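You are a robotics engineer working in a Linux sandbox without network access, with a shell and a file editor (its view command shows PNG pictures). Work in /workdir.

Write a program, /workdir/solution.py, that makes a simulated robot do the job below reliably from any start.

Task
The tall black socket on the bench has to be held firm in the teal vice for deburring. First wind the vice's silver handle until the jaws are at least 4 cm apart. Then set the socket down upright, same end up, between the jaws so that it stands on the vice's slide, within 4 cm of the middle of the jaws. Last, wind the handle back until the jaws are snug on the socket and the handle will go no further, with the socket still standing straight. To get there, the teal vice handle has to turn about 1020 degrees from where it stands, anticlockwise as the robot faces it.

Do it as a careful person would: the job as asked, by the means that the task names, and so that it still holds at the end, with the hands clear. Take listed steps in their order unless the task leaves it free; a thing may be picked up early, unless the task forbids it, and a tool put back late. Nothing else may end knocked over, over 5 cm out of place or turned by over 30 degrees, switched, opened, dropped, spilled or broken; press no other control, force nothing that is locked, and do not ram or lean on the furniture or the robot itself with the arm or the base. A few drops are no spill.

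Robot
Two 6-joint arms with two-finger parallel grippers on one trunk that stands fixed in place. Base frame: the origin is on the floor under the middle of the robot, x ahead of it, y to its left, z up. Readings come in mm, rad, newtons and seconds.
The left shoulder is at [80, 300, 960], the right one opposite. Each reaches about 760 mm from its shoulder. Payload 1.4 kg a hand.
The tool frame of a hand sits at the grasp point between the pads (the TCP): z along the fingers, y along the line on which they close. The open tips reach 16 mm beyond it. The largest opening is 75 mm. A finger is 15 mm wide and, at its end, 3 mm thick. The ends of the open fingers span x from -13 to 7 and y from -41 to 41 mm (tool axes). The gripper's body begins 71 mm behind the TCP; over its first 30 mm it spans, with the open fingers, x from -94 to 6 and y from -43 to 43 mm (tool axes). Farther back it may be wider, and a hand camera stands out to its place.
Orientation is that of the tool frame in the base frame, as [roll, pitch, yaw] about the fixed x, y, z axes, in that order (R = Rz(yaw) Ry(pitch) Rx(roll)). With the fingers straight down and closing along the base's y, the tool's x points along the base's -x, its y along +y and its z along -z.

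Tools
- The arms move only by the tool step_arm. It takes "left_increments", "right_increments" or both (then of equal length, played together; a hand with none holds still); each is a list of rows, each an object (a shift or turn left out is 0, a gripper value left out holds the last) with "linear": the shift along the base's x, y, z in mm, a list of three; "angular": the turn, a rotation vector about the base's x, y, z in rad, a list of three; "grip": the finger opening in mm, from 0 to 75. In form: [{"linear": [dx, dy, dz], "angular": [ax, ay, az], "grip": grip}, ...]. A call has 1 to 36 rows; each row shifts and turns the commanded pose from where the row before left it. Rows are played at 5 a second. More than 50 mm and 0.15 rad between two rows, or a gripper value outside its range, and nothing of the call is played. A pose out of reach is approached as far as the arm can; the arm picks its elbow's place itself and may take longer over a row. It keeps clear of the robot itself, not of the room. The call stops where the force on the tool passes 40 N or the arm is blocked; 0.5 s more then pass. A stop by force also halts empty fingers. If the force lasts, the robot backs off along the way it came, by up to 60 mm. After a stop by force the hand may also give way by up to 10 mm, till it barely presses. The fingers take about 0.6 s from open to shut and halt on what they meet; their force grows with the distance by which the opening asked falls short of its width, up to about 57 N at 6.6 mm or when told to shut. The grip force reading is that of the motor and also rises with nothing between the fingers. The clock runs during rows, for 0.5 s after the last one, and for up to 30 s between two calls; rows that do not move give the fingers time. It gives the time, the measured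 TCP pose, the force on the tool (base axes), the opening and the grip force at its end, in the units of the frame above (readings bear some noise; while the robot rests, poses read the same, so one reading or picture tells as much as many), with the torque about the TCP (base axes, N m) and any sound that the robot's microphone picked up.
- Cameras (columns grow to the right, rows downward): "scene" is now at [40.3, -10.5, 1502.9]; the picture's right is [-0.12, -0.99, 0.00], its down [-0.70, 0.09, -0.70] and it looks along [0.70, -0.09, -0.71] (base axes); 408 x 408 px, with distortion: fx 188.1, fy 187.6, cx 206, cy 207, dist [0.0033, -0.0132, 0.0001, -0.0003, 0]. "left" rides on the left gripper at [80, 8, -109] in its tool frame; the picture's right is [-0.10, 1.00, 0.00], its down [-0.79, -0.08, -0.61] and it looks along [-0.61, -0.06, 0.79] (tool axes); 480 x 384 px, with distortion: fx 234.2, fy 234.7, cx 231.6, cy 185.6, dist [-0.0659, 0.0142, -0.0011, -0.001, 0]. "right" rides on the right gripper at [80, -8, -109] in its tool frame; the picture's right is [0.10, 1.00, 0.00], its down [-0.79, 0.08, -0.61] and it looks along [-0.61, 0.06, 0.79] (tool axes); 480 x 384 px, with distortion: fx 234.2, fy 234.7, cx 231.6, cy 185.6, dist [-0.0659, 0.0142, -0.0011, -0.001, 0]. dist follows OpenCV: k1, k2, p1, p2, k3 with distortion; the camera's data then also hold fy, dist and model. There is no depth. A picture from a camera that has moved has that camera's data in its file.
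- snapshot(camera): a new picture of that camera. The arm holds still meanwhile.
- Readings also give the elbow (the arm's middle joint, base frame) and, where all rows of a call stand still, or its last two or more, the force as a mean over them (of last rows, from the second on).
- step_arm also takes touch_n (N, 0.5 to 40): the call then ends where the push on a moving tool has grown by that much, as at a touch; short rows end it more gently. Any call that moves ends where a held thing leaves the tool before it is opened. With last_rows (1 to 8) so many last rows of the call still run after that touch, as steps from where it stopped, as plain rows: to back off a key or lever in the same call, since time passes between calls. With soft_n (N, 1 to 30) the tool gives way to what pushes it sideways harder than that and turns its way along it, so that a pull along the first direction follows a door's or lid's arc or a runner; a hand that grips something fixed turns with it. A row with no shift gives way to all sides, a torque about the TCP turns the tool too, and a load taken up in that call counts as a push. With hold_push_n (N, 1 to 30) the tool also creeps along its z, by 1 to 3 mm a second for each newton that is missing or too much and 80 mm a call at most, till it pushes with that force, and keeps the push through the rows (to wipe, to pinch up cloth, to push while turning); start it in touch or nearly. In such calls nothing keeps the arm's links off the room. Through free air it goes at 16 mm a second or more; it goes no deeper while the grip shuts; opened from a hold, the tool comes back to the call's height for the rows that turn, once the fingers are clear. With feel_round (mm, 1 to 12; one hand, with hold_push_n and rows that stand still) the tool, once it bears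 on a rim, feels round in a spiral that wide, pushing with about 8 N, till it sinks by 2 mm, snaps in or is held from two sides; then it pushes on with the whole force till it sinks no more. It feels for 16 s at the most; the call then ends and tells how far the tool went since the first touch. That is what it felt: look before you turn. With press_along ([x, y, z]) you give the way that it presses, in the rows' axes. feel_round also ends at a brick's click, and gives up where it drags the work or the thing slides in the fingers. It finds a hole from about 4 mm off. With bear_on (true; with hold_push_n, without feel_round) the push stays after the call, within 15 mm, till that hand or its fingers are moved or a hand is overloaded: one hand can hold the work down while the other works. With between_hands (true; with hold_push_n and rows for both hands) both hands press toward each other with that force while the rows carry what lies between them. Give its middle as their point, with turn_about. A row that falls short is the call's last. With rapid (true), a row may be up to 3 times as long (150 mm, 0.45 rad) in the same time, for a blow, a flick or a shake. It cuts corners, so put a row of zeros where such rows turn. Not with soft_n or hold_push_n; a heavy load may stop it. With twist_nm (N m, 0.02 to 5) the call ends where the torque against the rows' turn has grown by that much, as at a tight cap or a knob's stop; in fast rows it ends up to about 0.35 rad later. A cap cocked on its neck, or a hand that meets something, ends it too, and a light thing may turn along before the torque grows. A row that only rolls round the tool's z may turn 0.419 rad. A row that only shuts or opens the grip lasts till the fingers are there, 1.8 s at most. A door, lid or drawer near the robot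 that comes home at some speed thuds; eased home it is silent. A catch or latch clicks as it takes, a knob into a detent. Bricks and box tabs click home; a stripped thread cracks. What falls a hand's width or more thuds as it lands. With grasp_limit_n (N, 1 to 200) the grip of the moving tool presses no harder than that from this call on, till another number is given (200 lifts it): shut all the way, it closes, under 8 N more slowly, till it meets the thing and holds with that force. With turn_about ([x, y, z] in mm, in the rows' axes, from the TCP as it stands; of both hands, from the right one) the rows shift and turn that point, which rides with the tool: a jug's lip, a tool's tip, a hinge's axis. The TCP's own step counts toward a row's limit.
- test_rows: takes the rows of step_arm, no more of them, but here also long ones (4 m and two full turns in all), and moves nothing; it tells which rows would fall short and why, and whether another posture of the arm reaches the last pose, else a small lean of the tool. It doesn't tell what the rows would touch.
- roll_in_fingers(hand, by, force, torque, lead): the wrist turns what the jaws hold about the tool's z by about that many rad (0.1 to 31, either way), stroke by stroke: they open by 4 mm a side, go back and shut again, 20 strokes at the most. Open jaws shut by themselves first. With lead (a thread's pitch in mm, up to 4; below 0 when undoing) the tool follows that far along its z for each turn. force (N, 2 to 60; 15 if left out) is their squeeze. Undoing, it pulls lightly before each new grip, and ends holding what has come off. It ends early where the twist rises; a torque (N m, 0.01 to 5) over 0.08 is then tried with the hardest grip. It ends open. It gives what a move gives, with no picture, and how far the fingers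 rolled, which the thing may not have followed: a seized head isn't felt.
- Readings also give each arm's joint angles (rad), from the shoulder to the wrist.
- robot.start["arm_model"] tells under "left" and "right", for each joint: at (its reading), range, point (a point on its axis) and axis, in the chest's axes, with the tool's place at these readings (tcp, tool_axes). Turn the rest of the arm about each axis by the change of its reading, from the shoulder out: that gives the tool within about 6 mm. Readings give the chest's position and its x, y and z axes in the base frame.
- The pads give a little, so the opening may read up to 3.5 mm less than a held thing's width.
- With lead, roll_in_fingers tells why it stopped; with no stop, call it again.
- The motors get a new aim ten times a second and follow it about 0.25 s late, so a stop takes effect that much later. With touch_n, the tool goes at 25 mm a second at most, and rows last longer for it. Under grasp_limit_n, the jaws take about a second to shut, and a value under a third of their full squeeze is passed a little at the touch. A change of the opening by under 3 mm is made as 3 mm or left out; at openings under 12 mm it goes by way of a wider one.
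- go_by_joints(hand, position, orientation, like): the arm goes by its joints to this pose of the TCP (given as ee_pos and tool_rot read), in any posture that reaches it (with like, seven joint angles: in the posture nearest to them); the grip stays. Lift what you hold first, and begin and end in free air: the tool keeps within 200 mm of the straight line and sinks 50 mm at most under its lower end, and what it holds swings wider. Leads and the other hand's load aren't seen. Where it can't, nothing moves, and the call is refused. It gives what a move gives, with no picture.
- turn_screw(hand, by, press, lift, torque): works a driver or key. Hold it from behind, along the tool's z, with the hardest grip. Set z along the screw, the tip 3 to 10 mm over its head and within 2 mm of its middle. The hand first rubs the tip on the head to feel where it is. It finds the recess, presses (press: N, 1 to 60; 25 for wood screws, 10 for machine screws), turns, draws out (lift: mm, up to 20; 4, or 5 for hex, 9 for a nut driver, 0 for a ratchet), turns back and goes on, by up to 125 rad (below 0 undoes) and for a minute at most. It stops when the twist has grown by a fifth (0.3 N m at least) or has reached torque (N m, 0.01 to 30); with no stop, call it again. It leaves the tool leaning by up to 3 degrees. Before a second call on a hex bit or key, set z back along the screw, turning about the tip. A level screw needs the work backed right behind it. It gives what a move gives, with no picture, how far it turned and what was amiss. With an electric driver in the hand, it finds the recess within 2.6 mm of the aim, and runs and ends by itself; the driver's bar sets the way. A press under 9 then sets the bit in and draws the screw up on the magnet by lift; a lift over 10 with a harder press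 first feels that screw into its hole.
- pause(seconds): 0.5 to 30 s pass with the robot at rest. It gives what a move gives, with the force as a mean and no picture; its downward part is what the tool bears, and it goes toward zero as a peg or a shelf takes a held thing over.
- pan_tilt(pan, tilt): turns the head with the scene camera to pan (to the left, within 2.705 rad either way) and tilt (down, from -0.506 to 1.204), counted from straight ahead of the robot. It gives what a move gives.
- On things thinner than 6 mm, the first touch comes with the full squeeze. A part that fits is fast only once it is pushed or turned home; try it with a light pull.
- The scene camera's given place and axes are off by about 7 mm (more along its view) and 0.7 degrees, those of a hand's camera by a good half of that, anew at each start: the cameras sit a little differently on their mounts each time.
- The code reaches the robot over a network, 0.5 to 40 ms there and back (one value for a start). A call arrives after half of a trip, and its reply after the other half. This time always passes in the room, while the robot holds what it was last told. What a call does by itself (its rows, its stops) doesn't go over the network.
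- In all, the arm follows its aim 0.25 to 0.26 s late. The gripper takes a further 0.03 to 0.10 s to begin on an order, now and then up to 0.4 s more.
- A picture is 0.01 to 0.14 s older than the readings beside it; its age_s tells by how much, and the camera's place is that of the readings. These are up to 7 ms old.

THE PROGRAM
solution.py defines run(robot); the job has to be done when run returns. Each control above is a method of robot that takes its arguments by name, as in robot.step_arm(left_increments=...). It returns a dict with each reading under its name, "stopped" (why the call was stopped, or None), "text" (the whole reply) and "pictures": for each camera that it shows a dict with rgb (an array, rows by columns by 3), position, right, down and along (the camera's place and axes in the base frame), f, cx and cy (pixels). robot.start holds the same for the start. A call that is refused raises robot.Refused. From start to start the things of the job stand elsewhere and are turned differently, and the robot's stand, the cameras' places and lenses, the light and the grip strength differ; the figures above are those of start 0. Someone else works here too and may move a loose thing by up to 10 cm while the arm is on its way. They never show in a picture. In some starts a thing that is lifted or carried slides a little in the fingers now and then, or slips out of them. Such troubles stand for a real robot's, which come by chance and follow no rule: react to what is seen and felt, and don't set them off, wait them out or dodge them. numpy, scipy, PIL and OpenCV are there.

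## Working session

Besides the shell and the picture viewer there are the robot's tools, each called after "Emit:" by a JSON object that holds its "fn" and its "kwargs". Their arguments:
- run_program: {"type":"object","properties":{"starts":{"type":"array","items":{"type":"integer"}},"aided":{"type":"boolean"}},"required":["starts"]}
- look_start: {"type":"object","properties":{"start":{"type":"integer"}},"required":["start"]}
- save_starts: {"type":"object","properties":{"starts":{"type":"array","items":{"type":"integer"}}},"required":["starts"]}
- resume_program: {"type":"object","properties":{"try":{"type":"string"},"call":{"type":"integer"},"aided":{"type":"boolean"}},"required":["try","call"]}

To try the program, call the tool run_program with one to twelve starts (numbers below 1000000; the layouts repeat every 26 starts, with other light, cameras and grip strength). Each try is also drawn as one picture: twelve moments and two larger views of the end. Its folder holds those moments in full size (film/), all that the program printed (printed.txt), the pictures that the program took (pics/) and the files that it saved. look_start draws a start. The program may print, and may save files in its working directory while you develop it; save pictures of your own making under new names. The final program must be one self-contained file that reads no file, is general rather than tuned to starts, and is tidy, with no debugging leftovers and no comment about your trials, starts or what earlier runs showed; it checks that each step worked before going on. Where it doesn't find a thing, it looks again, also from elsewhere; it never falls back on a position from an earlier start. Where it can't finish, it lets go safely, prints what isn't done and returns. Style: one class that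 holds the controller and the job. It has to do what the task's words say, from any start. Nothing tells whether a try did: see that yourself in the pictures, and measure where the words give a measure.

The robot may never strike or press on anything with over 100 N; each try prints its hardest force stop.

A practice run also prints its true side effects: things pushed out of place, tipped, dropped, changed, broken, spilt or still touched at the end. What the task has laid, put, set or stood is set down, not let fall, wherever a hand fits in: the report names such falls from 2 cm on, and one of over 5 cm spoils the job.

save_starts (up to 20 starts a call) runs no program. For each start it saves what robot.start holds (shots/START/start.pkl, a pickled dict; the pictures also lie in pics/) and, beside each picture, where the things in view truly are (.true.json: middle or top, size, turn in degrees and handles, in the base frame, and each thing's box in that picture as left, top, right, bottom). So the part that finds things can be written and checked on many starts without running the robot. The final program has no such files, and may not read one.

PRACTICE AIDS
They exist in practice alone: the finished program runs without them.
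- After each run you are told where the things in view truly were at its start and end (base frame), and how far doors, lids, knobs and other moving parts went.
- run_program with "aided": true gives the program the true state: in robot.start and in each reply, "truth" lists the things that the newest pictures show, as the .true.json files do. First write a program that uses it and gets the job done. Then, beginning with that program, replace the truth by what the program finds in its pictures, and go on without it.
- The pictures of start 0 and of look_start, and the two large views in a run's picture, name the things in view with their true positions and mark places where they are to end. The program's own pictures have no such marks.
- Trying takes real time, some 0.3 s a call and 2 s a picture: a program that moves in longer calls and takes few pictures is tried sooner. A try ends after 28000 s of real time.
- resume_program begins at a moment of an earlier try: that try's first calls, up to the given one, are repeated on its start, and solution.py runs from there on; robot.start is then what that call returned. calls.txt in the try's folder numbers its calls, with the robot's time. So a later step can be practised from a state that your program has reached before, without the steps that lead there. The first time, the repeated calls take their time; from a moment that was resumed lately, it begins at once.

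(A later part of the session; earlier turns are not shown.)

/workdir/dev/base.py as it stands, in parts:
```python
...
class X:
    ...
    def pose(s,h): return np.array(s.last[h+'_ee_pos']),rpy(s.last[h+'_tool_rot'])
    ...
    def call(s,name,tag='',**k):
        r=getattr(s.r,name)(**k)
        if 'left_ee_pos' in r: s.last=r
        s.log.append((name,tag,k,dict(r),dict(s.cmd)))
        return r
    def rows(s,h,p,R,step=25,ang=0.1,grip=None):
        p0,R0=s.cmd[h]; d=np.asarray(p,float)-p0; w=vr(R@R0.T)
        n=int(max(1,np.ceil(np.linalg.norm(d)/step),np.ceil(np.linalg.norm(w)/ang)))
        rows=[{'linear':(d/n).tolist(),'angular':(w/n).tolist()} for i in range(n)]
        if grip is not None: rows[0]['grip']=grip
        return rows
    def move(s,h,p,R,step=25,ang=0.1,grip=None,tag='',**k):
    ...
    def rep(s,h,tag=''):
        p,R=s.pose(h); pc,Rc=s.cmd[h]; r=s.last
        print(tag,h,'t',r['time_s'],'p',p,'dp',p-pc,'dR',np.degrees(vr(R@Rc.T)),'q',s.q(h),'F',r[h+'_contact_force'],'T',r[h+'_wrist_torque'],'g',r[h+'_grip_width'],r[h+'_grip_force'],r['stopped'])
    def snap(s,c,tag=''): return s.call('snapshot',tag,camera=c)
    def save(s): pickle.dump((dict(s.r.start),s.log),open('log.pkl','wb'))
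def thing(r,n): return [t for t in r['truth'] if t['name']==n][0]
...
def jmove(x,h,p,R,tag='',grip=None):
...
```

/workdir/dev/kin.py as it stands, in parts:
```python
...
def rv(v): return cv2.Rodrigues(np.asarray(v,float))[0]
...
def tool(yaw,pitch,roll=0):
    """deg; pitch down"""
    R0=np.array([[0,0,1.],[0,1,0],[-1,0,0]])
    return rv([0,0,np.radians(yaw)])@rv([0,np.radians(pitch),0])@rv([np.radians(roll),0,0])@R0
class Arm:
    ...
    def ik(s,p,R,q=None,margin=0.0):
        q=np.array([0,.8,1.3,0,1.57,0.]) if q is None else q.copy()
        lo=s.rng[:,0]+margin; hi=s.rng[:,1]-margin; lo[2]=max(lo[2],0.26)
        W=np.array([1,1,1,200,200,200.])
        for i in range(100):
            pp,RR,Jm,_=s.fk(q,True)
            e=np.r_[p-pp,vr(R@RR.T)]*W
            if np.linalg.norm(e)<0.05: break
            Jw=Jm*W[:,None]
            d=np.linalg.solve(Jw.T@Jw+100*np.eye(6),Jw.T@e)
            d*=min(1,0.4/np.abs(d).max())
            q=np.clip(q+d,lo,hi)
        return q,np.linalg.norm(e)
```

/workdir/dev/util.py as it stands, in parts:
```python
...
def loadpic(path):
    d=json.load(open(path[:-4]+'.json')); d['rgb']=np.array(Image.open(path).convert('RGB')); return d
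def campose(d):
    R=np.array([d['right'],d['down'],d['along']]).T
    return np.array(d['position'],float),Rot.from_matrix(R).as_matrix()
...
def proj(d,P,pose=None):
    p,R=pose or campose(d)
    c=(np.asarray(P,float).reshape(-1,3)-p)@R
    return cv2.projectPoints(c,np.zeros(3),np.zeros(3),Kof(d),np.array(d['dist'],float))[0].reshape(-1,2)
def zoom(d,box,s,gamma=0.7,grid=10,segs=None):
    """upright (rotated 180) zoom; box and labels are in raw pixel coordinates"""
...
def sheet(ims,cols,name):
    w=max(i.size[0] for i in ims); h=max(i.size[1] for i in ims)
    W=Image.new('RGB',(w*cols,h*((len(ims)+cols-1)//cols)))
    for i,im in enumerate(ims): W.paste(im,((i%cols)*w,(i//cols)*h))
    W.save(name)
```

View /workdir/m1.png

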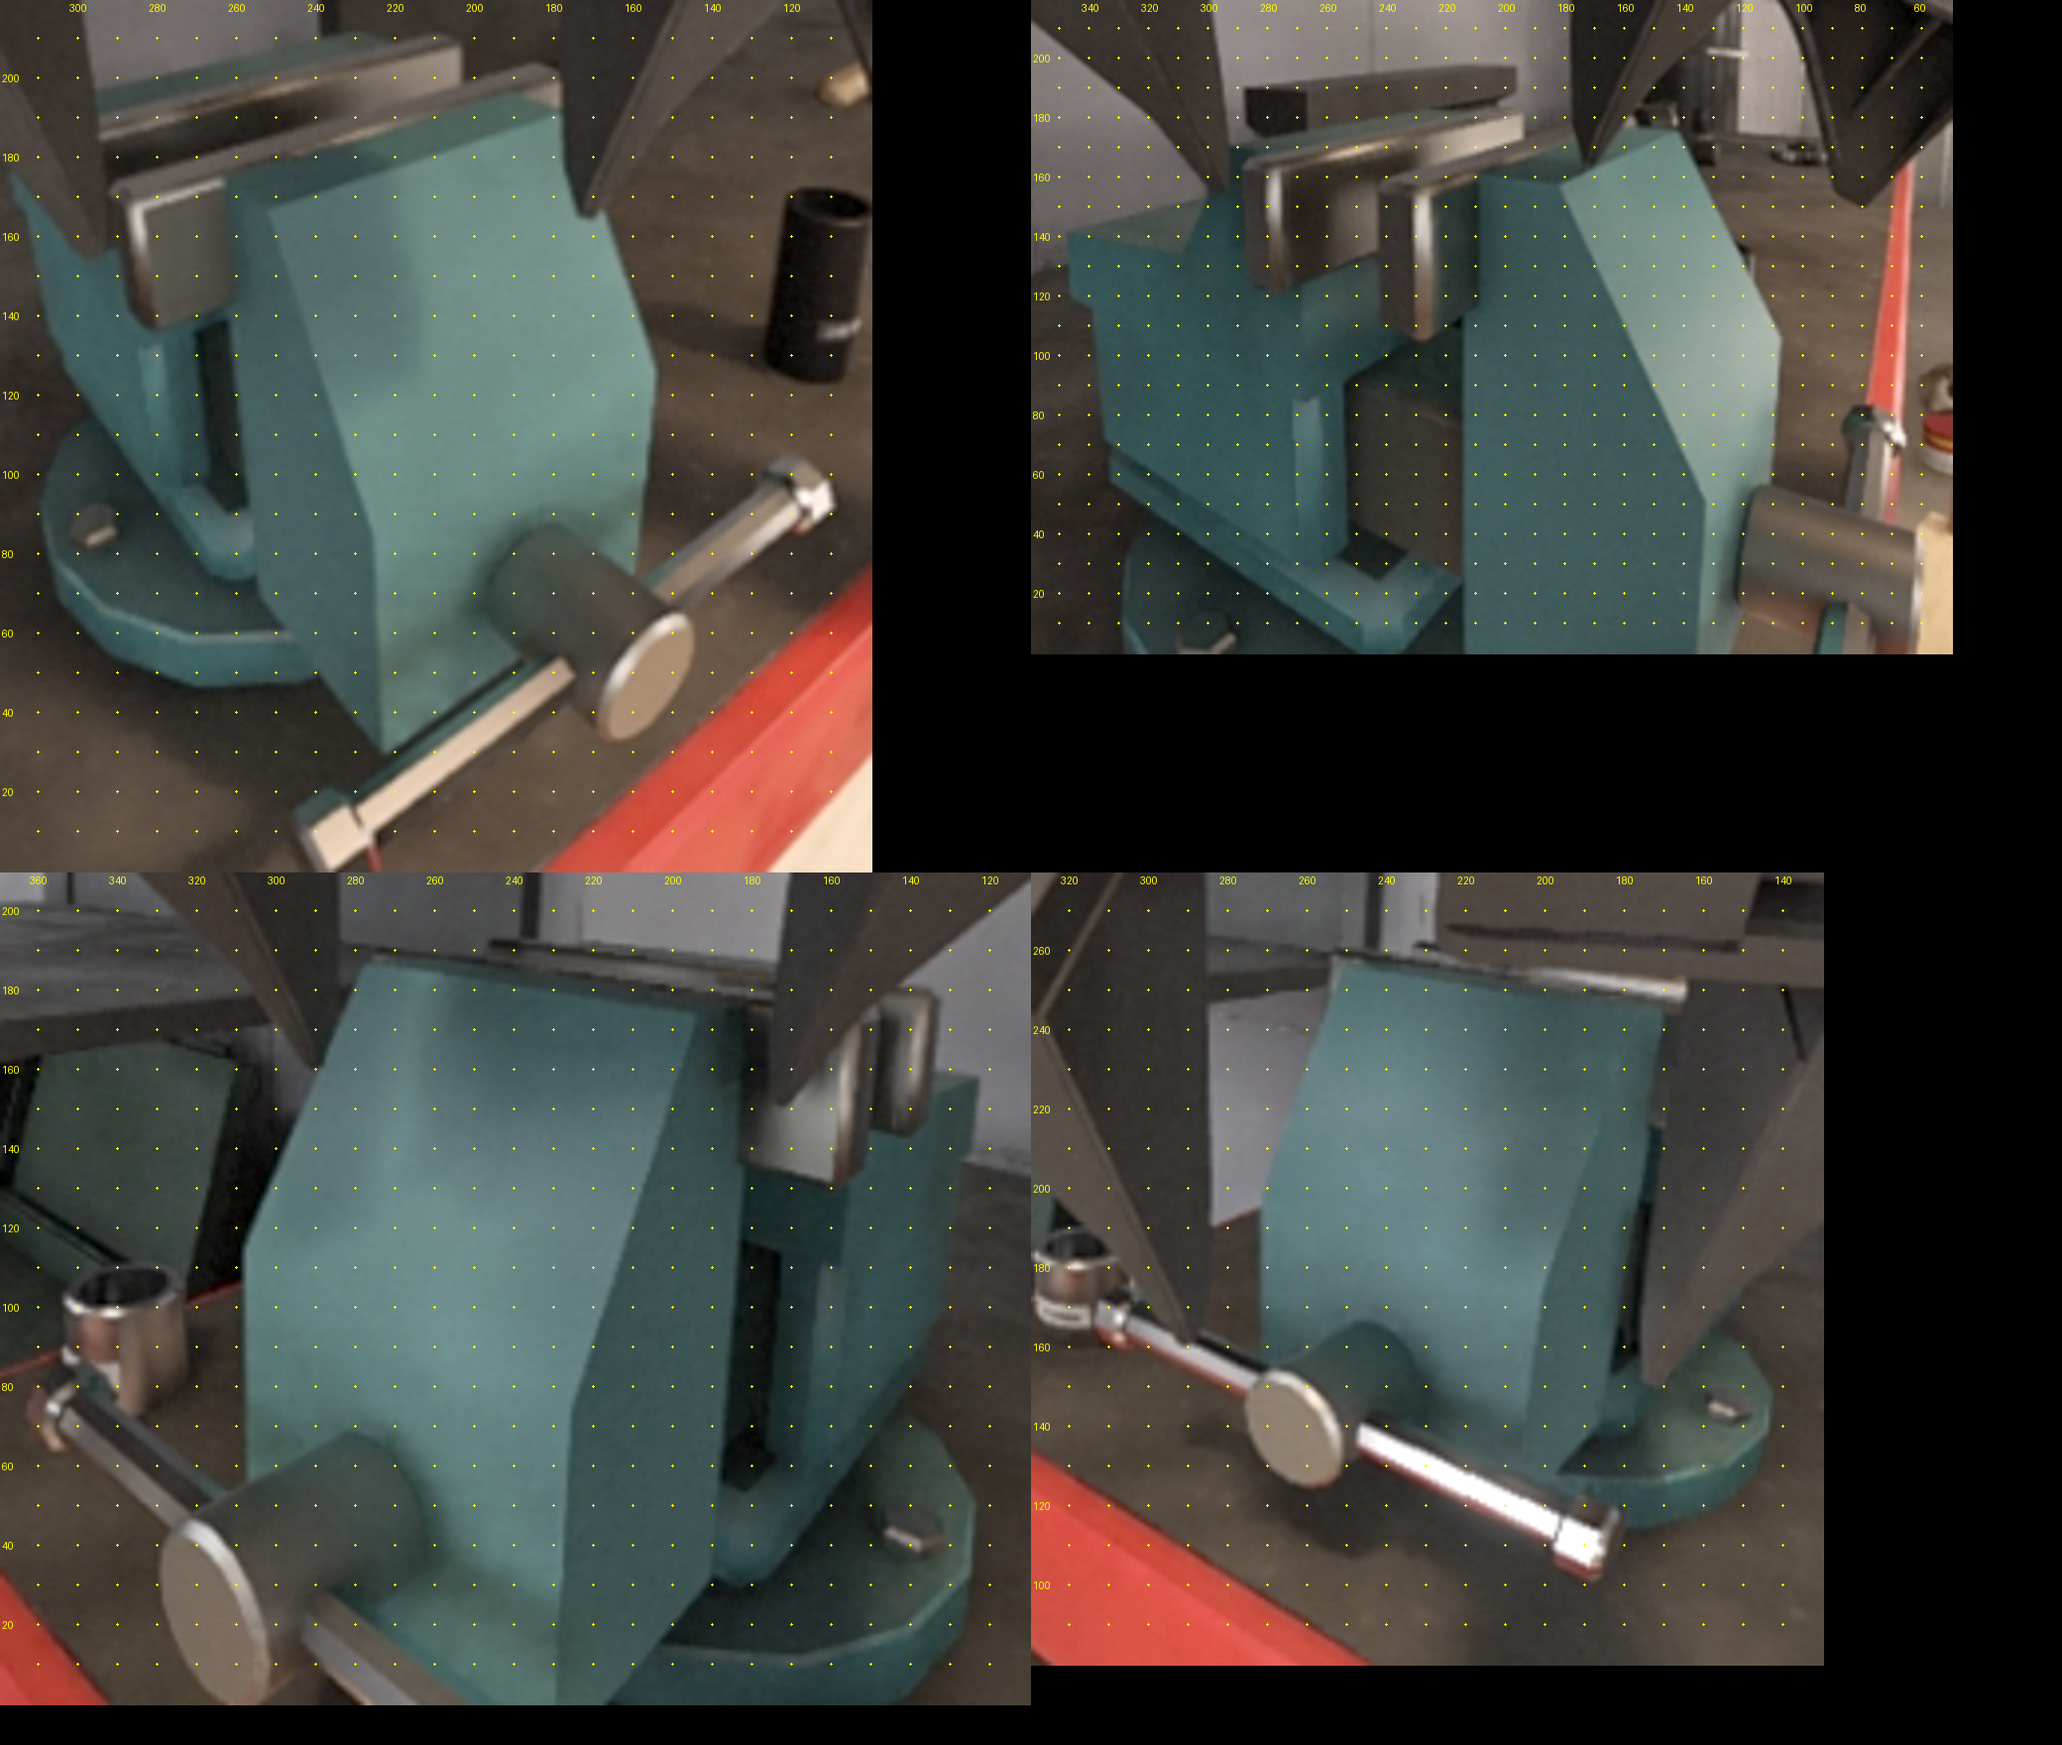

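```bash
cd /workdir; cat > dev/t3.py <<'EOF'
from util import *
from scipy.optimize import least_squares
P='runs/005_start2/pics/'
pan={'A':('047_left',(100,0,320,220),4,(0,0)),'B':('051_left',(50,0,360,220),3,(1040,0)),'C':('009_right',(110,0,370,210),4,(0,880)),'D':('007_right',(130,80,330,280),4,(1040,880))}
obs={'A':dict(fbL=(386,760),kL=(376,540),tfL=(270,212),tbL=(226,180),bbL=(262,601),kR=(663,375),tbR=(522,92),hub=(653,682),capR=(808,497),capL=(338,840),fpR=(465,42),sock=(833,206)),
'B':dict(tfL=(1574,186),tbL=(1493,177),kL=(1720,503),kR=(1796,341),tfR=(1693,131),fpR=(1537,114),capR=(1890,437)),
'C':dict(tfL=(369,971),tfR=(703,1022),tbR=(748,1019),kL=(246,1260),kR=(578,1418),bbR=(718,1587),hub=(217,1627),capL=(65,1422),silv=(122,1303)),
'D':dict(tfL=(1351,973),kL=(1272,1213),kR=(1556,1310),hub=(1305,1441),capR=(1600,1552),capL=(1125,1325),bbR=(1612,1450),silv=(1085,1262))}
names='xf xt xb zb zk zt w xh L xp wp'.split()
g0=np.array([25,55,70,885,935,980,38,-8,65,113,55.])
def pts(g):
    xf,xt,xb,zb,zk,zt,w,xh,L,xp,wp=g; D={}
    for s,n in((1,'L'),(-1,'R')):
        D.update({'fb'+n:(xf,s*w,zb),'k'+n:(xf,s*w,zk),'tf'+n:(xt,s*w,zt),'tb'+n:(xb,s*w,zt),'bb'+n:(xb,s*w,zb),'cap'+n:(0,s*L,915),'fp'+n:(xp,s*wp,zt)})
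    D['hub']=(xh,0,915)
    D={k:np.array(v)+[530,70,0] for k,v in D.items()}
    D['sock']=np.array([609,-153,915.]); D['silv']=np.array([600,251,878.])
    return D
pics={k:loadpic(P+v[0]+'.png') for k,v in pan.items()}
def res(x):
    D=pts(x[:11]); out=[]
    for i,k in enumerate(pan):
        _,b,s,o=pan[k]; e=x[11+6*i:17+6*i]; p,R=campose(pics[k])
        for n,(X,Y) in obs[k].items():
            uv=np.array([b[2]-(X-o[0])/s-.5,b[3]-(Y-o[1])/s-.5])
            out+=list(proj(pics[k],D[n],(p+e[:3],rv(e[3:])@R))[0]-uv)
        out+=list(e[:3]/10)+list(e[3:]/0.05)
    return np.array(out)
r=least_squares(res,np.r_[g0,np.zeros(24)],loss='soft_l1')
print(dict(zip(names,r.x[:11].round(1).tolist())));E=r.x[11:].reshape(4,6);print(np.c_[E[:,:3],np.degrees(E[:,3:])]);print(r.fun)
EOF
python3 dev/t3.py
```

```text
{'xf': 24.4, 'xt': 55.8, 'xb': 74.1, 'zb': 887.6, 'zk': 948.8, 'zt': 1003.8, 'w': 40.8, 'xh': -9.9, 'L': 67.5, 'xp': 116.0, 'wp': 59.6}
[[ -1.6    2.65  -2.37   0.12   1.51  -0.41]
 [ -2.38   3.01  -4.02  -0.25   1.71  -0.04]
 [-15.24  -4.88   4.26   1.3    0.51  -1.43]
 [ -9.3   -2.24   3.7    0.83  -1.62  -1.04]]
[ 0.81  1.01 -0.24  0.16 -0.3   0.21  0.21  0.22 -0.64 -0.19 -0.12  0.01  0.53 -0.24 -0.2   0.49  1.44 -0.21 -0.19 -3.31  0.07 -0.17 -0.99 -0.   -0.16  0.26 -0.24  0.04
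  0.53 -0.14  0.23 -0.39 -0.07  0.59 -0.21  0.02  0.03 -0.08  0.33 -1.19 -0.06  0.6  -0.23  0.2  -0.24  0.3  -0.4  -0.09  0.6  -0.01  1.07 -0.96  0.2   0.2  -0.82  2.41
  0.37 -0.77 -0.36 -0.59  0.5  -0.83 -0.05  0.95 -0.92  0.34  0.27  0.23 -1.52 -0.49  0.43  0.45  0.18 -0.5  -0.91 -1.02  1.12  1.04 -0.37  0.74  2.24 -0.51 -0.34 -0.2
 -0.44 -0.92  0.26  0.6  -0.2   0.37 -0.93 -0.22  0.37  0.29 -0.56 -0.36]
```

```bash
cd /workdir && sed -i 's/lo\[2\]=max(lo\[2\],0.26)/lo[2]=max(lo[2],0.5)/' dev/kin.py && cat > dev/e2.py <<'EOF'
def run(robot):
    x=X(robot)
    try:
        H=np.array(thing(robot.start,'teal vice handle')['centre'])-[3,0,0]
        h='right'
        def ang():
            r=x.snap(h)
            t=[t for t in r['truth'] if t['name']=='teal vice handle']
            print('   angle',t[0]['now'] if t else None, t[0]['centre'] if t else None)
        def P(roll,back,rad):
            R=tool(0,0,roll); return H+[-back,0,0]+R[:,0]*rad,R
        def arc(a,b,back,rad,**k):
            n=int(np.ceil(abs(b-a)/7)); rows=[]
            for t in np.linspace(a,b,n+1)[1:]:
                p,R=P(t,back,rad); rows+=x.rows(h,p,R,50,0.15); x.cmd[h]=(p,R)
            r=x.call('step_arm','arc',**{h+'_increments':rows+[{}]*2},**k); x.rep(h,f'arc {a} {b}')
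            if r['stopped']: x.cmd[h]=x.pose(h); print(r['text'].split('\n')[-1])
        jmove(x,h,H+[-130,-150,30],tool(10,30),'pre')
        for rad,op in ((44,40),(0,60)):
          for k in range(2):
            jmove(x,h,*P(90,60,rad),'stand',grip=op); ang()
            x.move(h,*P(90,4,rad),tag='in'); ang()
            x.move(h,*P(90,4,rad),grip=0,tag='shut'); x.move(h,*P(90,4,rad),tag='shut'); ang()
            for a in (90,45,0,-45):
                arc(a,a-45,4,rad); ang()
            x.move(h,*P(-90,4,rad),grip=op,tag='open'); ang()
            H[0]-=3
            x.move(h,*P(-90,60,rad),tag='out'); ang()
            arc(-90,90,60,rad)
    finally: x.save()
EOF
cat dev/kin.py dev/base.py dev/e2.py > solution.py
```

```text
(no output)
```

Emit:
{"fn": "run_program", "kwargs": {"starts": [2], "aided": true}}

```text
start 2: the program ran to its end; ended at 104 s after 81 calls; force stops 0; side effects: none; picture: runs/006_start2/film.png
truly, at the start (base frame, mm): teal vice handle middle [533.0, 70.0, 915.0], turned to 1620.0 degrees (shut 0.0, open 2880.0); impact socket middle [610.0, -150.0, 877.0], turned -90.0 degrees; teal vice jaws top [630.0, 70.0, 937.0], turned -90.0 degrees; socket middle [600.0, 251.0, 859.0], turned -90.0 degrees; teal vice jaw middle [622.0, 70.0, 930.0], slid to 27.0 (shut 0.0, open 48.0)
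truly, at the end (base frame, mm): teal vice handle middle [522.0, 70.0, 915.0], turned to 2333.0 degrees (shut 0.0, open 2880.0); impact socket middle [610.0, -150.0, 877.0], turned -90.0 degrees; teal vice jaws top [630.0, 70.0, 937.0], turned -90.0 degrees; teal vice jaw middle [610.0, 70.0, 930.0], slid to 38.9 (shut 0.0, open 48.0); socket middle [600.0, 251.0, 859.0], turned -90.0 degrees
truly, parts that move: teal vice handle turns from 0 (shut) to 2880 (open) degrees: 1620 at the start, 1619.3 to 2333 on the way, 2333 at the end; teal vice jaw slides from 0 (shut) to 48 (open) mm: 27 at the start, 27 to 38.9 on the way, 38.9 at the end
9.6  71.6 917.9] dp [-1.4  1.6  2.9] dR [-0.8  -0.27  0.01] q [ 0.95  0.81  2.09 -1.34  2.52  1.55] F [-1.1, 0.0, 2.2] T [-0.06, 0.04, -0.01] g 59.8 0.0 None
stand right t 80.8 p [459.6  71.5 917.8] dp [-1.4  1.5  2.8] dR [-0.8  -0.27  0.01] q [ 0.95  0.81  2.09 -1.34  2.52  1.55] F [-1.1, 0.1, 2.2] T [-0.04, 0.01, -0.05] g 59.8 0.1 None
   angle 2155.1 [525.0, 70.0, 915.0]
in right t 82.3 p [515.4  69.9 919.1] dp [-1.6 -0.1  4.1] dR [-0.69 -0.73 -0.16] q [ 0.85  0.88  1.92 -1.25  2.42  1.55] F [-3.3, -2.7, 2.0] T [0.0, -0.01, -0.06] g 59.8 0.1 None
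   angle 2155.1 [525.0, 70.0, 915.0]
shut right t 83.7 p [515.3  69.8 911.8] dp [-1.7 -0.2 -3.2] dR [-1.32  0.41 -0.11] q [ 0.85  0.89  1.92 -1.23  2.42  1.56] F [-2.8, -1.3, 1.5] T [-0.07, 0.56, 0.01] g 27.6 51.5 None
shut right t 84.8 p [515.3  69.8 911.8] dp [-1.7 -0.2 -3.2] dR [-1.32  0.41 -0.11] q [ 0.85  0.89  1.92 -1.23  2.42  1.56] F [-2.4, -1.5, 1.8] T [-0.05, 0.5, 0.04] g 27.6 52.0 None
   angle 2155.0 [525.0, 70.0, 915.0]
arc 90 45 right t 87.2 p [514.7  69.7 913.8] dp [-2.3 -0.3 -1.2] dR [ 1.45 -0.45 -0.19] q [ 0.87  0.82  1.89 -1.15  2.44  0.8 ] F [-2.2, -1.9, 0.4] T [0.23, 0.31, -0.04] g 27.6 52.3 None
   angle 2197.1 [524.0, 70.0, 915.0]
arc 45 0 right t 89.5 p [514.   70.5 915.5] dp [-3.   0.5  0.5] dR [0.35 0.17 0.23] q [ 0.91  0.83  1.76 -1.02  2.48  0.01] F [-4.9, -6.4, 1.2] T [0.25, -0.04, 0.32] g 27.6 51.9 None
   angle 2242.8 [523.0, 70.0, 915.0]
arc 0 -45 right t 91.9 p [513.5  72.5 916.1] dp [-3.5  2.5  1.1] dR [0.66 0.09 0.82] q [ 0.95  0.93  1.61 -0.97  2.51 -0.77] F [-4.3, -3.4, 0.5] T [0.24, 0.0, 0.13] g 27.6 52.0 None
   angle 2287.1 [522.0, 70.0, 915.0]
arc -45 -90 right t 94.3 p [513.  74. 915.] dp [-4.  4.  0.] dR [-0.29  0.58  0.9 ] q [ 0.97  1.04  1.53 -0.98  2.52 -1.56] F [-4.9, -5.7, 4.3] T [0.17, 0.68, 0.39] g 27.6 51.8 None
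   angle 2333.0 [522.0, 70.0, 915.0]
open right t 96.5 p [512.2  75.3 915.4] dp [-4.8  5.3  0.4] dR [-0.24  0.58  1.19] q [ 0.97  1.04  1.53 -0.98  2.52 -1.56] F [-0.2, -0.2, -0.5] T [-0.01, -0.02, -0.02] g 59.5 0.0 None
   angle 2333.0 [522.0, 70.0, 915.0]
out right t 98.0 p [459.1  71.4 907.3] dp [ 1.1  1.4 -7.7] dR [-0.52  0.58  0.39] q [ 1.06  0.99  1.7  -1.1   2.62 -1.56] F [3.4, 3.2, -2.1] T [0.02, 0.03, 0.05] g 59.5 0.1 None
   angle 2333.0 [522.0, 70.0, 915.0]
arc -90 90 right t 104.2 p [457.   71.  918.7] dp [-1.   1.   3.7] dR [-0.8  -0.28  0.13] q [ 0.96  0.81  2.1  -1.35  2.52  1.55] F [-1.0, -0.4, 2.6] T [-0.07, 0.08, -0.01] g 59.5 0.0 None
```

```bash
cd /workdir; head -62 runs/006_start2/printed.txt | cut -c1-200;  python3 -c "
from PIL import Image,ImageDraw
import glob
f=sorted(glob.glob('runs/006_start2/pics/0*_[lr]*.png'))[2:]
W=Image.new('RGB',(480*4,384*3))
for i,k in enumerate([f[j] for j in (0,1,2,3,4,5,6,8,18,20,22,26)]):
    im=Image.open(k).rotate(180).point(lambda v:255*(v/255)**0.7); ImageDraw.Draw(im).text((5,5),k[-13:],fill='yellow')
    W.paste(im,((i%4)*480,(i//4)*384))
W.save('m1.png')"
```

```text
pre right t 3.4 p [400.5 -78.6 942.8] dp [ 0.5  1.4 -2.2] dR [-0.03  0.41  0.31] q [ 0.73 -0.02  2.32 -0.12  2.04  0.3 ] F [3.0, 1.8, -0.1] T [-0.01, 0.02, 0.05] g 75.0 0.0 None
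stand right t 8.1 p [470.4 111.8 917.3] dp [ 0.4 -2.2  2.3] dR [-0.23 -0.1   0.01] q [ 0.98  0.89  1.89 -1.22  2.56  1.56] F [-1.1, -3.8, 1.5] T [-0.08, 0.04, 0.02] g 40.0 0.1 None
   angle 1620.0 [533.0, 70.0, 915.0]
in right t 9.7 p [524.3 113.7 920.7] dp [-1.7 -0.3  5.7] dR [ 0.23 -0.68 -0.22] q [ 0.89  0.97  1.71 -1.13  2.47  1.56] F [-3.1, -3.4, 1.7] T [-0.01, -0.04, -0.05] g 40.0 0.1 None
   angle 1620.0 [533.0, 70.0, 915.0]
shut right t 11.1 p [524.2 113.5 913. ] dp [-1.8 -0.5 -2. ] dR [-0.51  0.41 -0.22] q [ 0.89  0.97  1.71 -1.1   2.47  1.57] F [-2.5, -2.8, 0.9] T [0.13, 0.09, -0.07] g 8.7 52.0 None
shut right t 12.2 p [524.3 113.6 913. ] dp [-1.7 -0.4 -2. ] dR [-0.51  0.41 -0.22] q [ 0.89  0.98  1.71 -1.1   2.47  1.57] F [-2.7, -3.3, 1.1] T [0.04, 0.14, -0.05] g 8.7 51.7 None
   angle 1619.3 [533.0, 70.0, 915.0]
arc 90 45 right t 14.6 p [523.4 102.4 884.7] dp [-2.6   1.29  0.81] dR [ 1.23  0.01 -0.11] q [ 0.9   0.98  1.71 -1.11  2.47  0.81] F [-3.0, -2.2, 1.7] T [0.15, 0.12, 0.1] g 8.7 51.6 None
   angle 1662.5 [533.0, 70.0, 915.0]
arc 45 0 right t 16.9 p [522.8  72.9 871.8] dp [-3.2  2.9  0.8] dR [ 1.18 -0.13  0.29] q [ 0.9   0.98  1.71 -1.11  2.46  0.02] F [-2.2, 0.4, 1.4] T [0.08, 0.18, 0.09] g 8.7 52.2 None
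   angle 1707.5 [532.0, 70.0, 915.0]
arc 0 -45 right t 19.3 p [522.1  43.1 883.4] dp [-3.9   4.21 -0.49] dR [1.01 0.01 0.63] q [ 0.9   0.98  1.71 -1.11  2.46 -0.77] F [-3.4, -2.9, 0.3] T [0.18, 0.04, 0.17] g 8.7 52.2 None
   angle 1752.8 [531.0, 70.0, 915.0]
arc -45 -90 right t 21.6 p [522.   30.  912.5] dp [-4.   4.  -2.5] dR [1.2  0.31 0.74] q [ 0.9   0.98  1.71 -1.1   2.46 -1.54] F [-2.8, -1.1, -0.6] T [0.2, 0.04, 0.28] g 8.7 52.0 None
   angle 1797.5 [530.0, 70.0, 915.0]
open right t 23.0 p [524.3  27.5 914.3] dp [-1.7  1.5 -0.7] dR [ 0.57 -0.04  0.39] q [ 0.89  0.98  1.71 -1.11  2.46 -1.56] F [-2.5, -1.3, 0.1] T [0.1, 0.0, 0.02] g 39.7 0.1 None
   angle 1797.6 [530.0, 70.0, 915.0]
out right t 24.6 p [468.2  26.4 908. ] dp [ 1.2  0.4 -7. ] dR [-0.06  0.64  0.22] q [ 0.99  0.91  1.89 -1.21  2.56 -1.56] F [3.1, 2.5, -1.9] T [0.02, 0.08, 0.0] g 39.7 0.1 None
   angle 1797.6 [530.0, 70.0, 915.0]
arc -90 90 right t 30.7 p [467.6 113.3 909.2] dp [ 0.6 -0.7 -5.8] dR [-1.2   0.41  0.01] q [ 0.99  0.91  1.89 -1.22  2.56  1.56] F [0.0, 0.6, -1.2] T [-0.04, -0.01, 0.03] g 39.7 0.2 None
stand right t 31.9 p [467.6 113.3 909.3] dp [ 0.6 -0.7 -5.7] dR [-1.2   0.41  0.01] q [ 0.99  0.91  1.89 -1.22  2.56  1.56] F [0.3, -0.1, -1.3] T [-0.07, 0.03, 0.04] g 39.7 0.1 None
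   angle 1797.6 [530.0, 70.0, 915.0]
in right t 33.4 p [520.8 113.5 920.1] dp [-2.2 -0.5  5.1] dR [-0.4  -0.5  -0.22] q [ 0.9   0.96  1.72 -1.12  2.47  1.55] F [-3.5, -2.5, 1.7] T [-0.04, -0.05, -0.02] g 39.7 0.0 None
   angle 1797.6 [530.0, 70.0, 915.0]
shut right t 35.2 p [520.9 113.4 912.8] dp [-2.1 -0.6 -2.2] dR [-0.92  0.59 -0.22] q [ 0.9   0.96  1.72 -1.1   2.47  1.57] F [-1.9, -2.4, 0.3] T [0.01, 0.09, -0.09] g 8.7 52.5 None
shut right t 36.3 p [520.9 113.5 912.8] dp [-2.1 -0.5 -2.2] dR [-0.92  0.59 -0.22] q [ 0.9   0.96  1.72 -1.1   2.47  1.57] F [-1.8, -1.9, 1.1] T [-0.07, 0.13, -0.01] g 8.7 51.6 None
   angle 1800.1 [530.0, 70.0, 915.0]
arc 90 45 right t 38.7 p [519.8 101.7 884.7] dp [-3.2   0.59  0.81] dR [ 0.77  0.13 -0.06] q [ 0.9   0.97  1.72 -1.11  2.47  0.8 ] F [-3.3, -1.6, 1.0] T [0.1, 0.2, 0.2] g 8.7 51.8 None
   angle 1843.0 [530.0, 70.0, 915.0]
arc 45 0 right t 41.0 p [519.2  72.9 872.1] dp [-3.8  2.9  1.1] dR [ 0.9  -0.04  0.46] q [ 0.9   0.97  1.72 -1.12  2.47  0.02] F [-1.8, -0.7, 1.0] T [0.13, 0.09, -0.02] g 8.7 52.0 None
   angle 1887.8 [529.0, 70.0, 915.0]
arc 0 -45 right t 43.4 p [518.6  43.4 883.7] dp [-4.4   4.51 -0.19] dR [1.01 0.13 0.75] q [ 0.9   0.97  1.72 -1.11  2.46 -0.77] F [-2.6, -1.7, 0.4] T [0.18, 0.08, 0.07] g 8.7 52.2 None
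   angle 1932.8 [528.0, 70.0, 915.0]
arc -45 -90 right t 45.8 p [518.3  30.4 913. ] dp [-4.7  4.4 -2. ] dR [0.46 0.36 0.79] q [ 0.91  0.97  1.72 -1.11  2.46 -1.55] F [-2.6, -0.1, 0.2] T [0.15, 0.11, 0.16] g 8.7 52.0 None
   angle 1978.3 [527.0, 70.0, 915.0]
open right t 47.1 p [520.3  28.7 914.5] dp [-2.7  2.7 -0.5] dR [0.23 0.18 0.5 ] q [ 0.9   0.97  1.72 -1.11  2.46 -1.56] F [-2.2, -1.9, 1.9] T [0.06, 0.05, 0.0] g 39.7 0.0 None
   angle 1978.3 [527.0, 70.0, 915.0]
out right t 48.7 p [466.3  26.2 907.9] dp [ 2.3  0.2 -7.1] dR [-0.29  0.58  0.22] q [ 0.99  0.91  1.89 -1.21  2.56 -1.56] F [2.4, 4.0, -1.7] T [0.03, 0.04, 0.05] g 39.7 0.1 None
   angle 1978.3 [527.0, 70.0, 915.0]
arc -90 90 right t 54.9 p [464.7 113.2 908.4] dp [ 0.7 -0.8 -6.6] dR [-1.2   0.36  0.01] q [ 1.    0.91  1.9  -1.22  2.57  1.56] F [1.3, 1.1, -2.0] T [-0.04, 0.01, 0.02] g 39.7 0.1 None
stand right t 56.2 p [464.1  70.5 906.2] dp [ 0.1  0.5 -8.8] dR [-1.6   0.47 -0.17] q [ 0.94  0.84  2.07 -1.33  2.52  1.56] F [1.9, 3.2, -2.9] T [-0.1, 0.04, -0.06] g 59.5 0.0 None
   angle 1978.3 [527.0, 70.0, 915.0]
in right t 57.8 p [518.2  70.7 919.8] dp [-1.8  0.7  4.8] dR [-0.4  -0.5  -0.22] q [ 0.84  0.89  1.91 -1.24  2.42  1.55] F [-3.5, -2.6, 1.6] T [-0.02, 0.0, -0.02] g 59.5 0.0 None
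   angle 1978.3 [527.0, 70.0, 915.0]
shut right t 59.3 p [518.5  70.5 911.7] dp [-1.5  0.5 -3.3] dR [-1.83  0.7  -0.11] q [ 0.84  0.89  1.91 -1.21  2.42  1.55] F [-2.4, -1.1, 2.1] T [-0.07, 0.54, -0.05] g 27.6 52.5 None
shut right t 60.5 p [518.5  70.5 911.7] dp [-1.5  0.5 -3.3] dR [-1.83  0.7  -0.11] q [ 0.84  0.89  1.91 -1.21  2.42  1.55] F [-2.2, -2.0, 1.5] T [-0.06, 0.52, -0.03] g 27.6 52.1 None
   angle 1978.3 [527.0, 70.0, 915.0]
arc 90 45 right t 62.8 p [518.1  70.3 913.3] dp [-1.9  0.3 -1.7] dR [ 1.8  -0.2  -0.08] q [ 0.86  0.83  1.88 -1.14  2.43  0.81] F [-2.8, -2.0, -0.5] T [0.33, 0.03, 0.02] g 27.9 52.8 None
   angle 2019.5 [527.0, 70.0, 915.0]
arc 45 0 right t 65.2 p [517.1  70.5 915.3] dp [-2.9  0.5  0.3] dR [0.77 0.2  0.4 ] q [ 0.9   0.84  1.75 -1.01  2.46  0.02] F [-3.7, -3.8, 1.3] T [0.26, 0.03, 0.09] g 27.9 52.3 None
   angle 2065.3 [526.0, 70.0, 915.0]
arc 0 -45 right t 67.6 p [516.4  71.9 916.1] dp [-3.6  1.9  1.1] dR [0.49 0.29 0.68] q [ 0.94  0.94  1.6  -0.96  2.5  -0.77] F [-6.0, -7.0, 2.7] T [0.29, 0.18, 0.52] g 27.6 51.9 None
   angle 2110.4 [525.0, 70.0, 915.0]
arc -45 -90 right t 69.9 p [516.   73.4 915.1] dp [-4.   3.4  0.1] dR [0.51 0.59 0.79] q [ 0.96  1.05  1.52 -0.98  2.52 -1.55] F [-5.6, -5.3, 2.4] T [0.28, 0.55, 0.23] g 27.6 51.4 None
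   angle 2155.1 [525.0, 70.0, 915.0]
open right t 71.9 p [515.5  74.6 915.2] dp [-4.5  4.6  0.2] dR [0.57 0.59 0.97] q [ 0.96  1.04  1.52 -0.98  2.52 -1.55] F [1.4, 1.7, -0.6] T [0.0, 0.05, 0.0] g 59.8 0.1 None
   angle 2155.1 [525.0, 70.0, 915.0]
out right t 73.5 p [463.6  71.3 906.7] dp [ 2.6  1.3 -8.3] dR [-0.52  0.53  0.27] q [ 1.05  1.    1.69 -1.1   2.62 -1.57] F [2.2, 4.1, -1.5] T [0.01, 0.02, 0.04] g 59.8 0.1 None
   angle 2155.1 [525.0, 70.0, 915.0]
arc -90 90 right t 79.6 p [459.6  71.6 917.9] dp [-1.4  1.6  2.9] dR [-0.8  -0.27  0.01] q [ 0.95  0.81  2.09 -1.34  2.52  1.55] F [-1.1, 0.0, 2.2] T [-0.06, 0.04, -0.01] g 59.8 0.0 None
stand right t 80.8 p [459.6  71.5 917.8] dp [-1.4  1.5  2.8] dR [-0.8  -0.27  0.01] q [ 0.95  0.81  2.09 -1.34  2.52  1.55] F [-1.1, 0.1, 2.2] T [-0.04, 0.01, -0.05] g 59.8 0.1 None
```

View /workdir/m1.png

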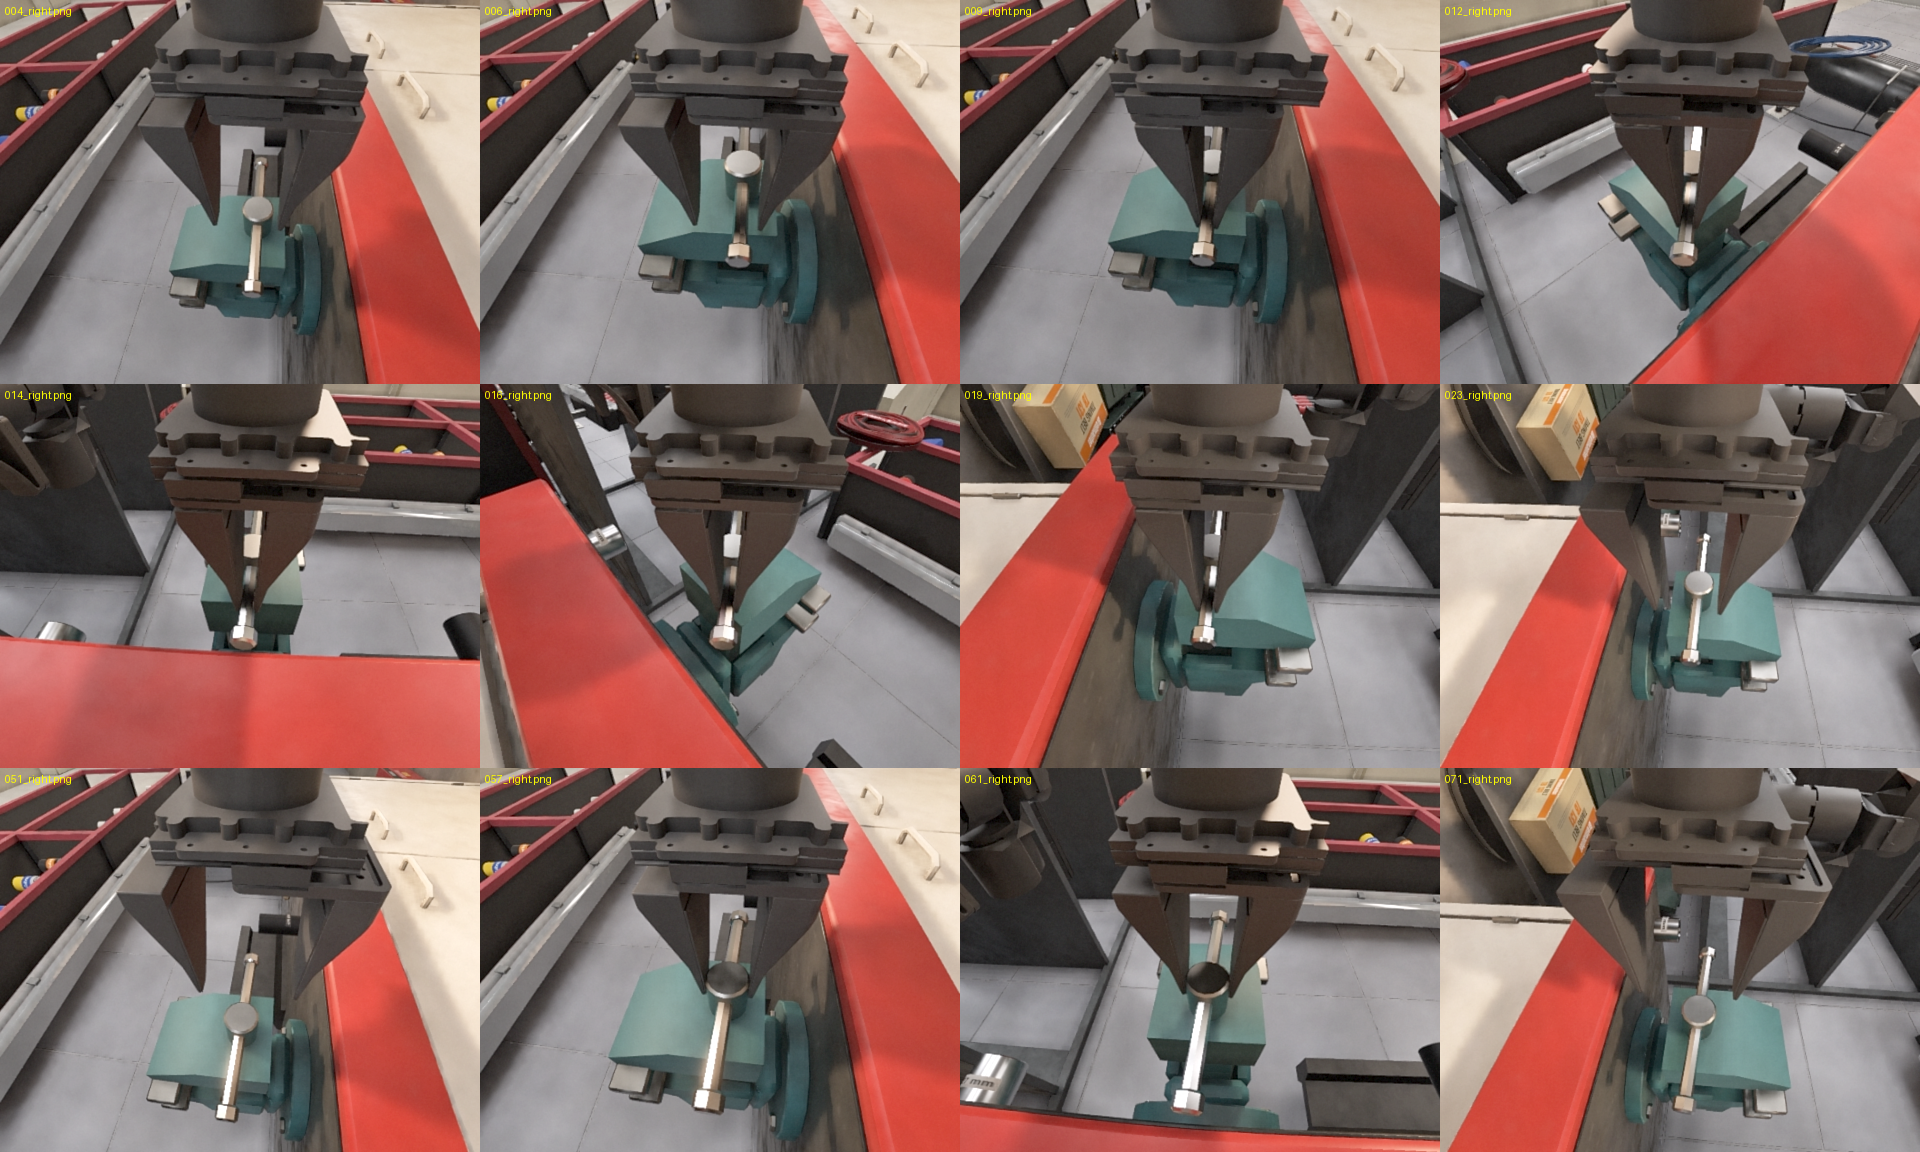

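```bash
cd /workdir; cat > dev/geo.py <<'EOF'
from util import *
from scipy.spatial import ConvexHull
from scipy.ndimage import map_coordinates
from scipy.optimize import least_squares
class Solid:
    def __init__(s,v,kind):
        s.v=np.array(v,float); s.kind=kind
        h=ConvexHull(s.v); eq=h.equations
        E=[]
        for i,(tri,nb) in enumerate(zip(h.simplices,h.neighbors)):
            for k,j in enumerate(nb):
                if j>i and eq[i,:3]@eq[j,:3]<0.9999: E.append((*np.delete(tri,k),i,j))
        E=np.array(E); s.e=E[:,:2]; s.n=eq[E[:,2:],:3]
        s.pl=eq[np.unique(eq.round(3),axis=0,return_index=True)[1]]
    def hit(s,o,d):
        num=-(s.pl[:,:3]@o+s.pl[:,3]); den=d@s.pl[:,:3].T
        with np.errstate(divide='ignore',invalid='ignore'): t=num/den
        tin=np.where(den<0,t,-np.inf).max(1); tout=np.where(den>=0,t,np.inf).min(1)
        return np.where((tin<tout)&(tin>0),tin,np.inf)
def prism(prof,w): return [(x,y,z) for x,z in prof for y in(-w,w)]
def box(x0,x1,w,z0,z1): return prism([(x0,z0),(x1,z0),(x1,z1),(x0,z1)],w)
def cyl(a,b,r,n=16,ph=0,ref=(0.,1,0)):
    a=np.array(a,float);b=np.array(b,float);d=(b-a)/np.linalg.norm(b-a)
    u=np.cross(d,ref); 
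    if np.linalg.norm(u)<0.1: u=np.cross(d,[1.,0,0])
    u/=np.linalg.norm(u); v=np.cross(d,u); t=np.arange(n)*2*np.pi/n+ph
    ring=r*(np.outer(np.cos(t),u)+np.outer(np.sin(t),v))
    return np.r_[a+ring,b+ring]
# origin: fixed jaw face middle, on the bench. x away from the handle
G=dict(w=38.,mf=-62.,mt=-31.,mb=-13.,zb=48.,zk=107.,zt=160.,pt=12.,pw=55.,pz=130.,bar=-86.,hubf=-95.,hubr=14.,L=67.,capl=9.,capr=8.,barr=5.,
 fb=12.,ft=30.,fk=45.,fzk=125.,fr=110.,fzr=110.,fbr=95.,fzb=40.,fw=38.,bx=45.,br=68.,bh=16.,sw=22.,sz0=53.,edge=-95.,apron=50.,ftx0=-15.,ftz0=20.,ftz1=40.,ftw=40.)
def vice(g,gap,ang):
    V=[]
    sh=np.array([-gap,0,0])
    V.append((np.array(prism([(g['mf'],g['zb']),(g['mf'],g['zk']),(g['mt'],g['zt']),(g['mb'],g['zt']),(g['mb'],g['zb'])],g['w']))+sh,'teal'))
    V.append((np.array(box(g['mb'],0,g['pw'],g['pz'],g['zt']))+sh,'steel'))
    V.append((cyl((g['hubf'],0,75),(g['mf'],0,75),g['hubr'])+sh,'hub'))
    d=np.array([0,np.cos(ang),-np.sin(ang)]); c=np.array([g['bar'],0,75])+sh
    V.append((cyl(c-d*(g['L']-1),c+d*(g['L']-1),g['barr'],8,np.pi/8,(1.,0,0)),'bar'))
    for sg in(-1,1): V.append((cyl(c+sg*d*(g['L']-g['capl']),c+sg*d*g['L'],g['capr'],8,np.pi/8,(1.,0,0)),'bar'))
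    V.append((box(g['mb']-gap,g['fb'],g['sw'],g['sz0'],97),'dark'))
    V.append((box(0,g['fb'],g['pw'],g['pz'],g['zt']),'steel'))
    V.append((prism([(g['fb'],g['fzb']),(g['fb'],g['zt']),(g['ft'],g['zt']),(g['fk'],g['fzk']),(g['fk'],g['fzb'])],g['fw']),'teal'))
    V.append((box(g['fb']+1,g['fbr'],g['fw'],g['fzb'],g['fzk']),'teal'))
    V.append((box(g['fk'],g['fr'],g['fw'],g['fzr'],g['fzk']),'teal'))
    V.append((box(g['ftx0'],g['fbr'],g['ftw'],g['ftz0'],g['ftz1']),'teal'))
    V.append((cyl((g['bx'],0,0),(g['bx'],0,g['bh']),g['br'],16),'teal'))
    V.append((box(g['edge'],g['edge']+3,200,-g['apron'],0),'red'))
    return V
def samples(S,o,step=3):
    """visible edge samples: solid index, vertex pair, fraction"""
    out=[]
    for i,s in enumerate(S):
        a=s.v[s.e[:,0]]; b=s.v[s.e[:,1]]
        f=np.einsum('ekj,ej->ek',s.n,o-a)>0
        sharp=(s.n[:,0]*s.n[:,1]).sum(1)<0.7
        for k in np.nonzero((f[:,0]!=f[:,1])|(f.all(1)&sharp))[0]:
            n=max(1,int(np.linalg.norm(a[k]-b[k])/step))
            for t in (np.arange(n)+.5)/n: out.append((i,*s.e[k],t,f[k,0]!=f[k,1]))
    out=np.array(out); idx=out[:,:3].astype(int); t=out[:,3:4]
    off=np.cumsum([0]+[len(s.v) for s in S]); ia=off[idx[:,0]]+idx[:,1]; ib=off[idx[:,0]]+idx[:,2]
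    V=np.concatenate([s.v for s in S]); P=V[ia]*(1-t)+V[ib]*t
    d=P-o; L=np.linalg.norm(d,axis=1); d/=L[:,None]
    vis=np.min([s.hit(o,d) for s in S],0)>L-1
    return idx[vis,0],ia[vis],ib[vis],t[vis],out[vis,4]>0
def overlay(d,V,pose,box_,s):
    S=[Solid(*v) for v in V]; si,ia,ib,t,sil=samples(S,pose[0],2.5)
    A=np.concatenate([s_.v for s_ in S]); P=A[ia]*(1-t)+A[ib]*t
    ok=((P-pose[0])@pose[1])[:,2]>20
    uv=proj(d,P[ok],pose)
    return zoom(d,box_,s,grid=0,segs=[[p,p+.25] for p in uv])
EOF
cat > dev/t4.py <<'EOF'
from geo import *
O=np.array([643,70,840.])
ims=[]
for f,gap,b in (('006_start2/pics/006_right',27,(110,30,340,260)),('006_start2/pics/071_right',38.9,(100,20,330,250)),('005_start2/pics/047_left',27,(100,0,330,230)),('005_start2/pics/051_left',27,(130,0,360,230))):
    d=loadpic('runs/'+f+'.png'); p,R=campose(d)
    ims.append(overlay(d,vice(G,gap,0),(p-O,R),b,4))
sheet(ims,2,'m1.png')
EOF
python3 dev/t4.py
```

```text
(no output)
```

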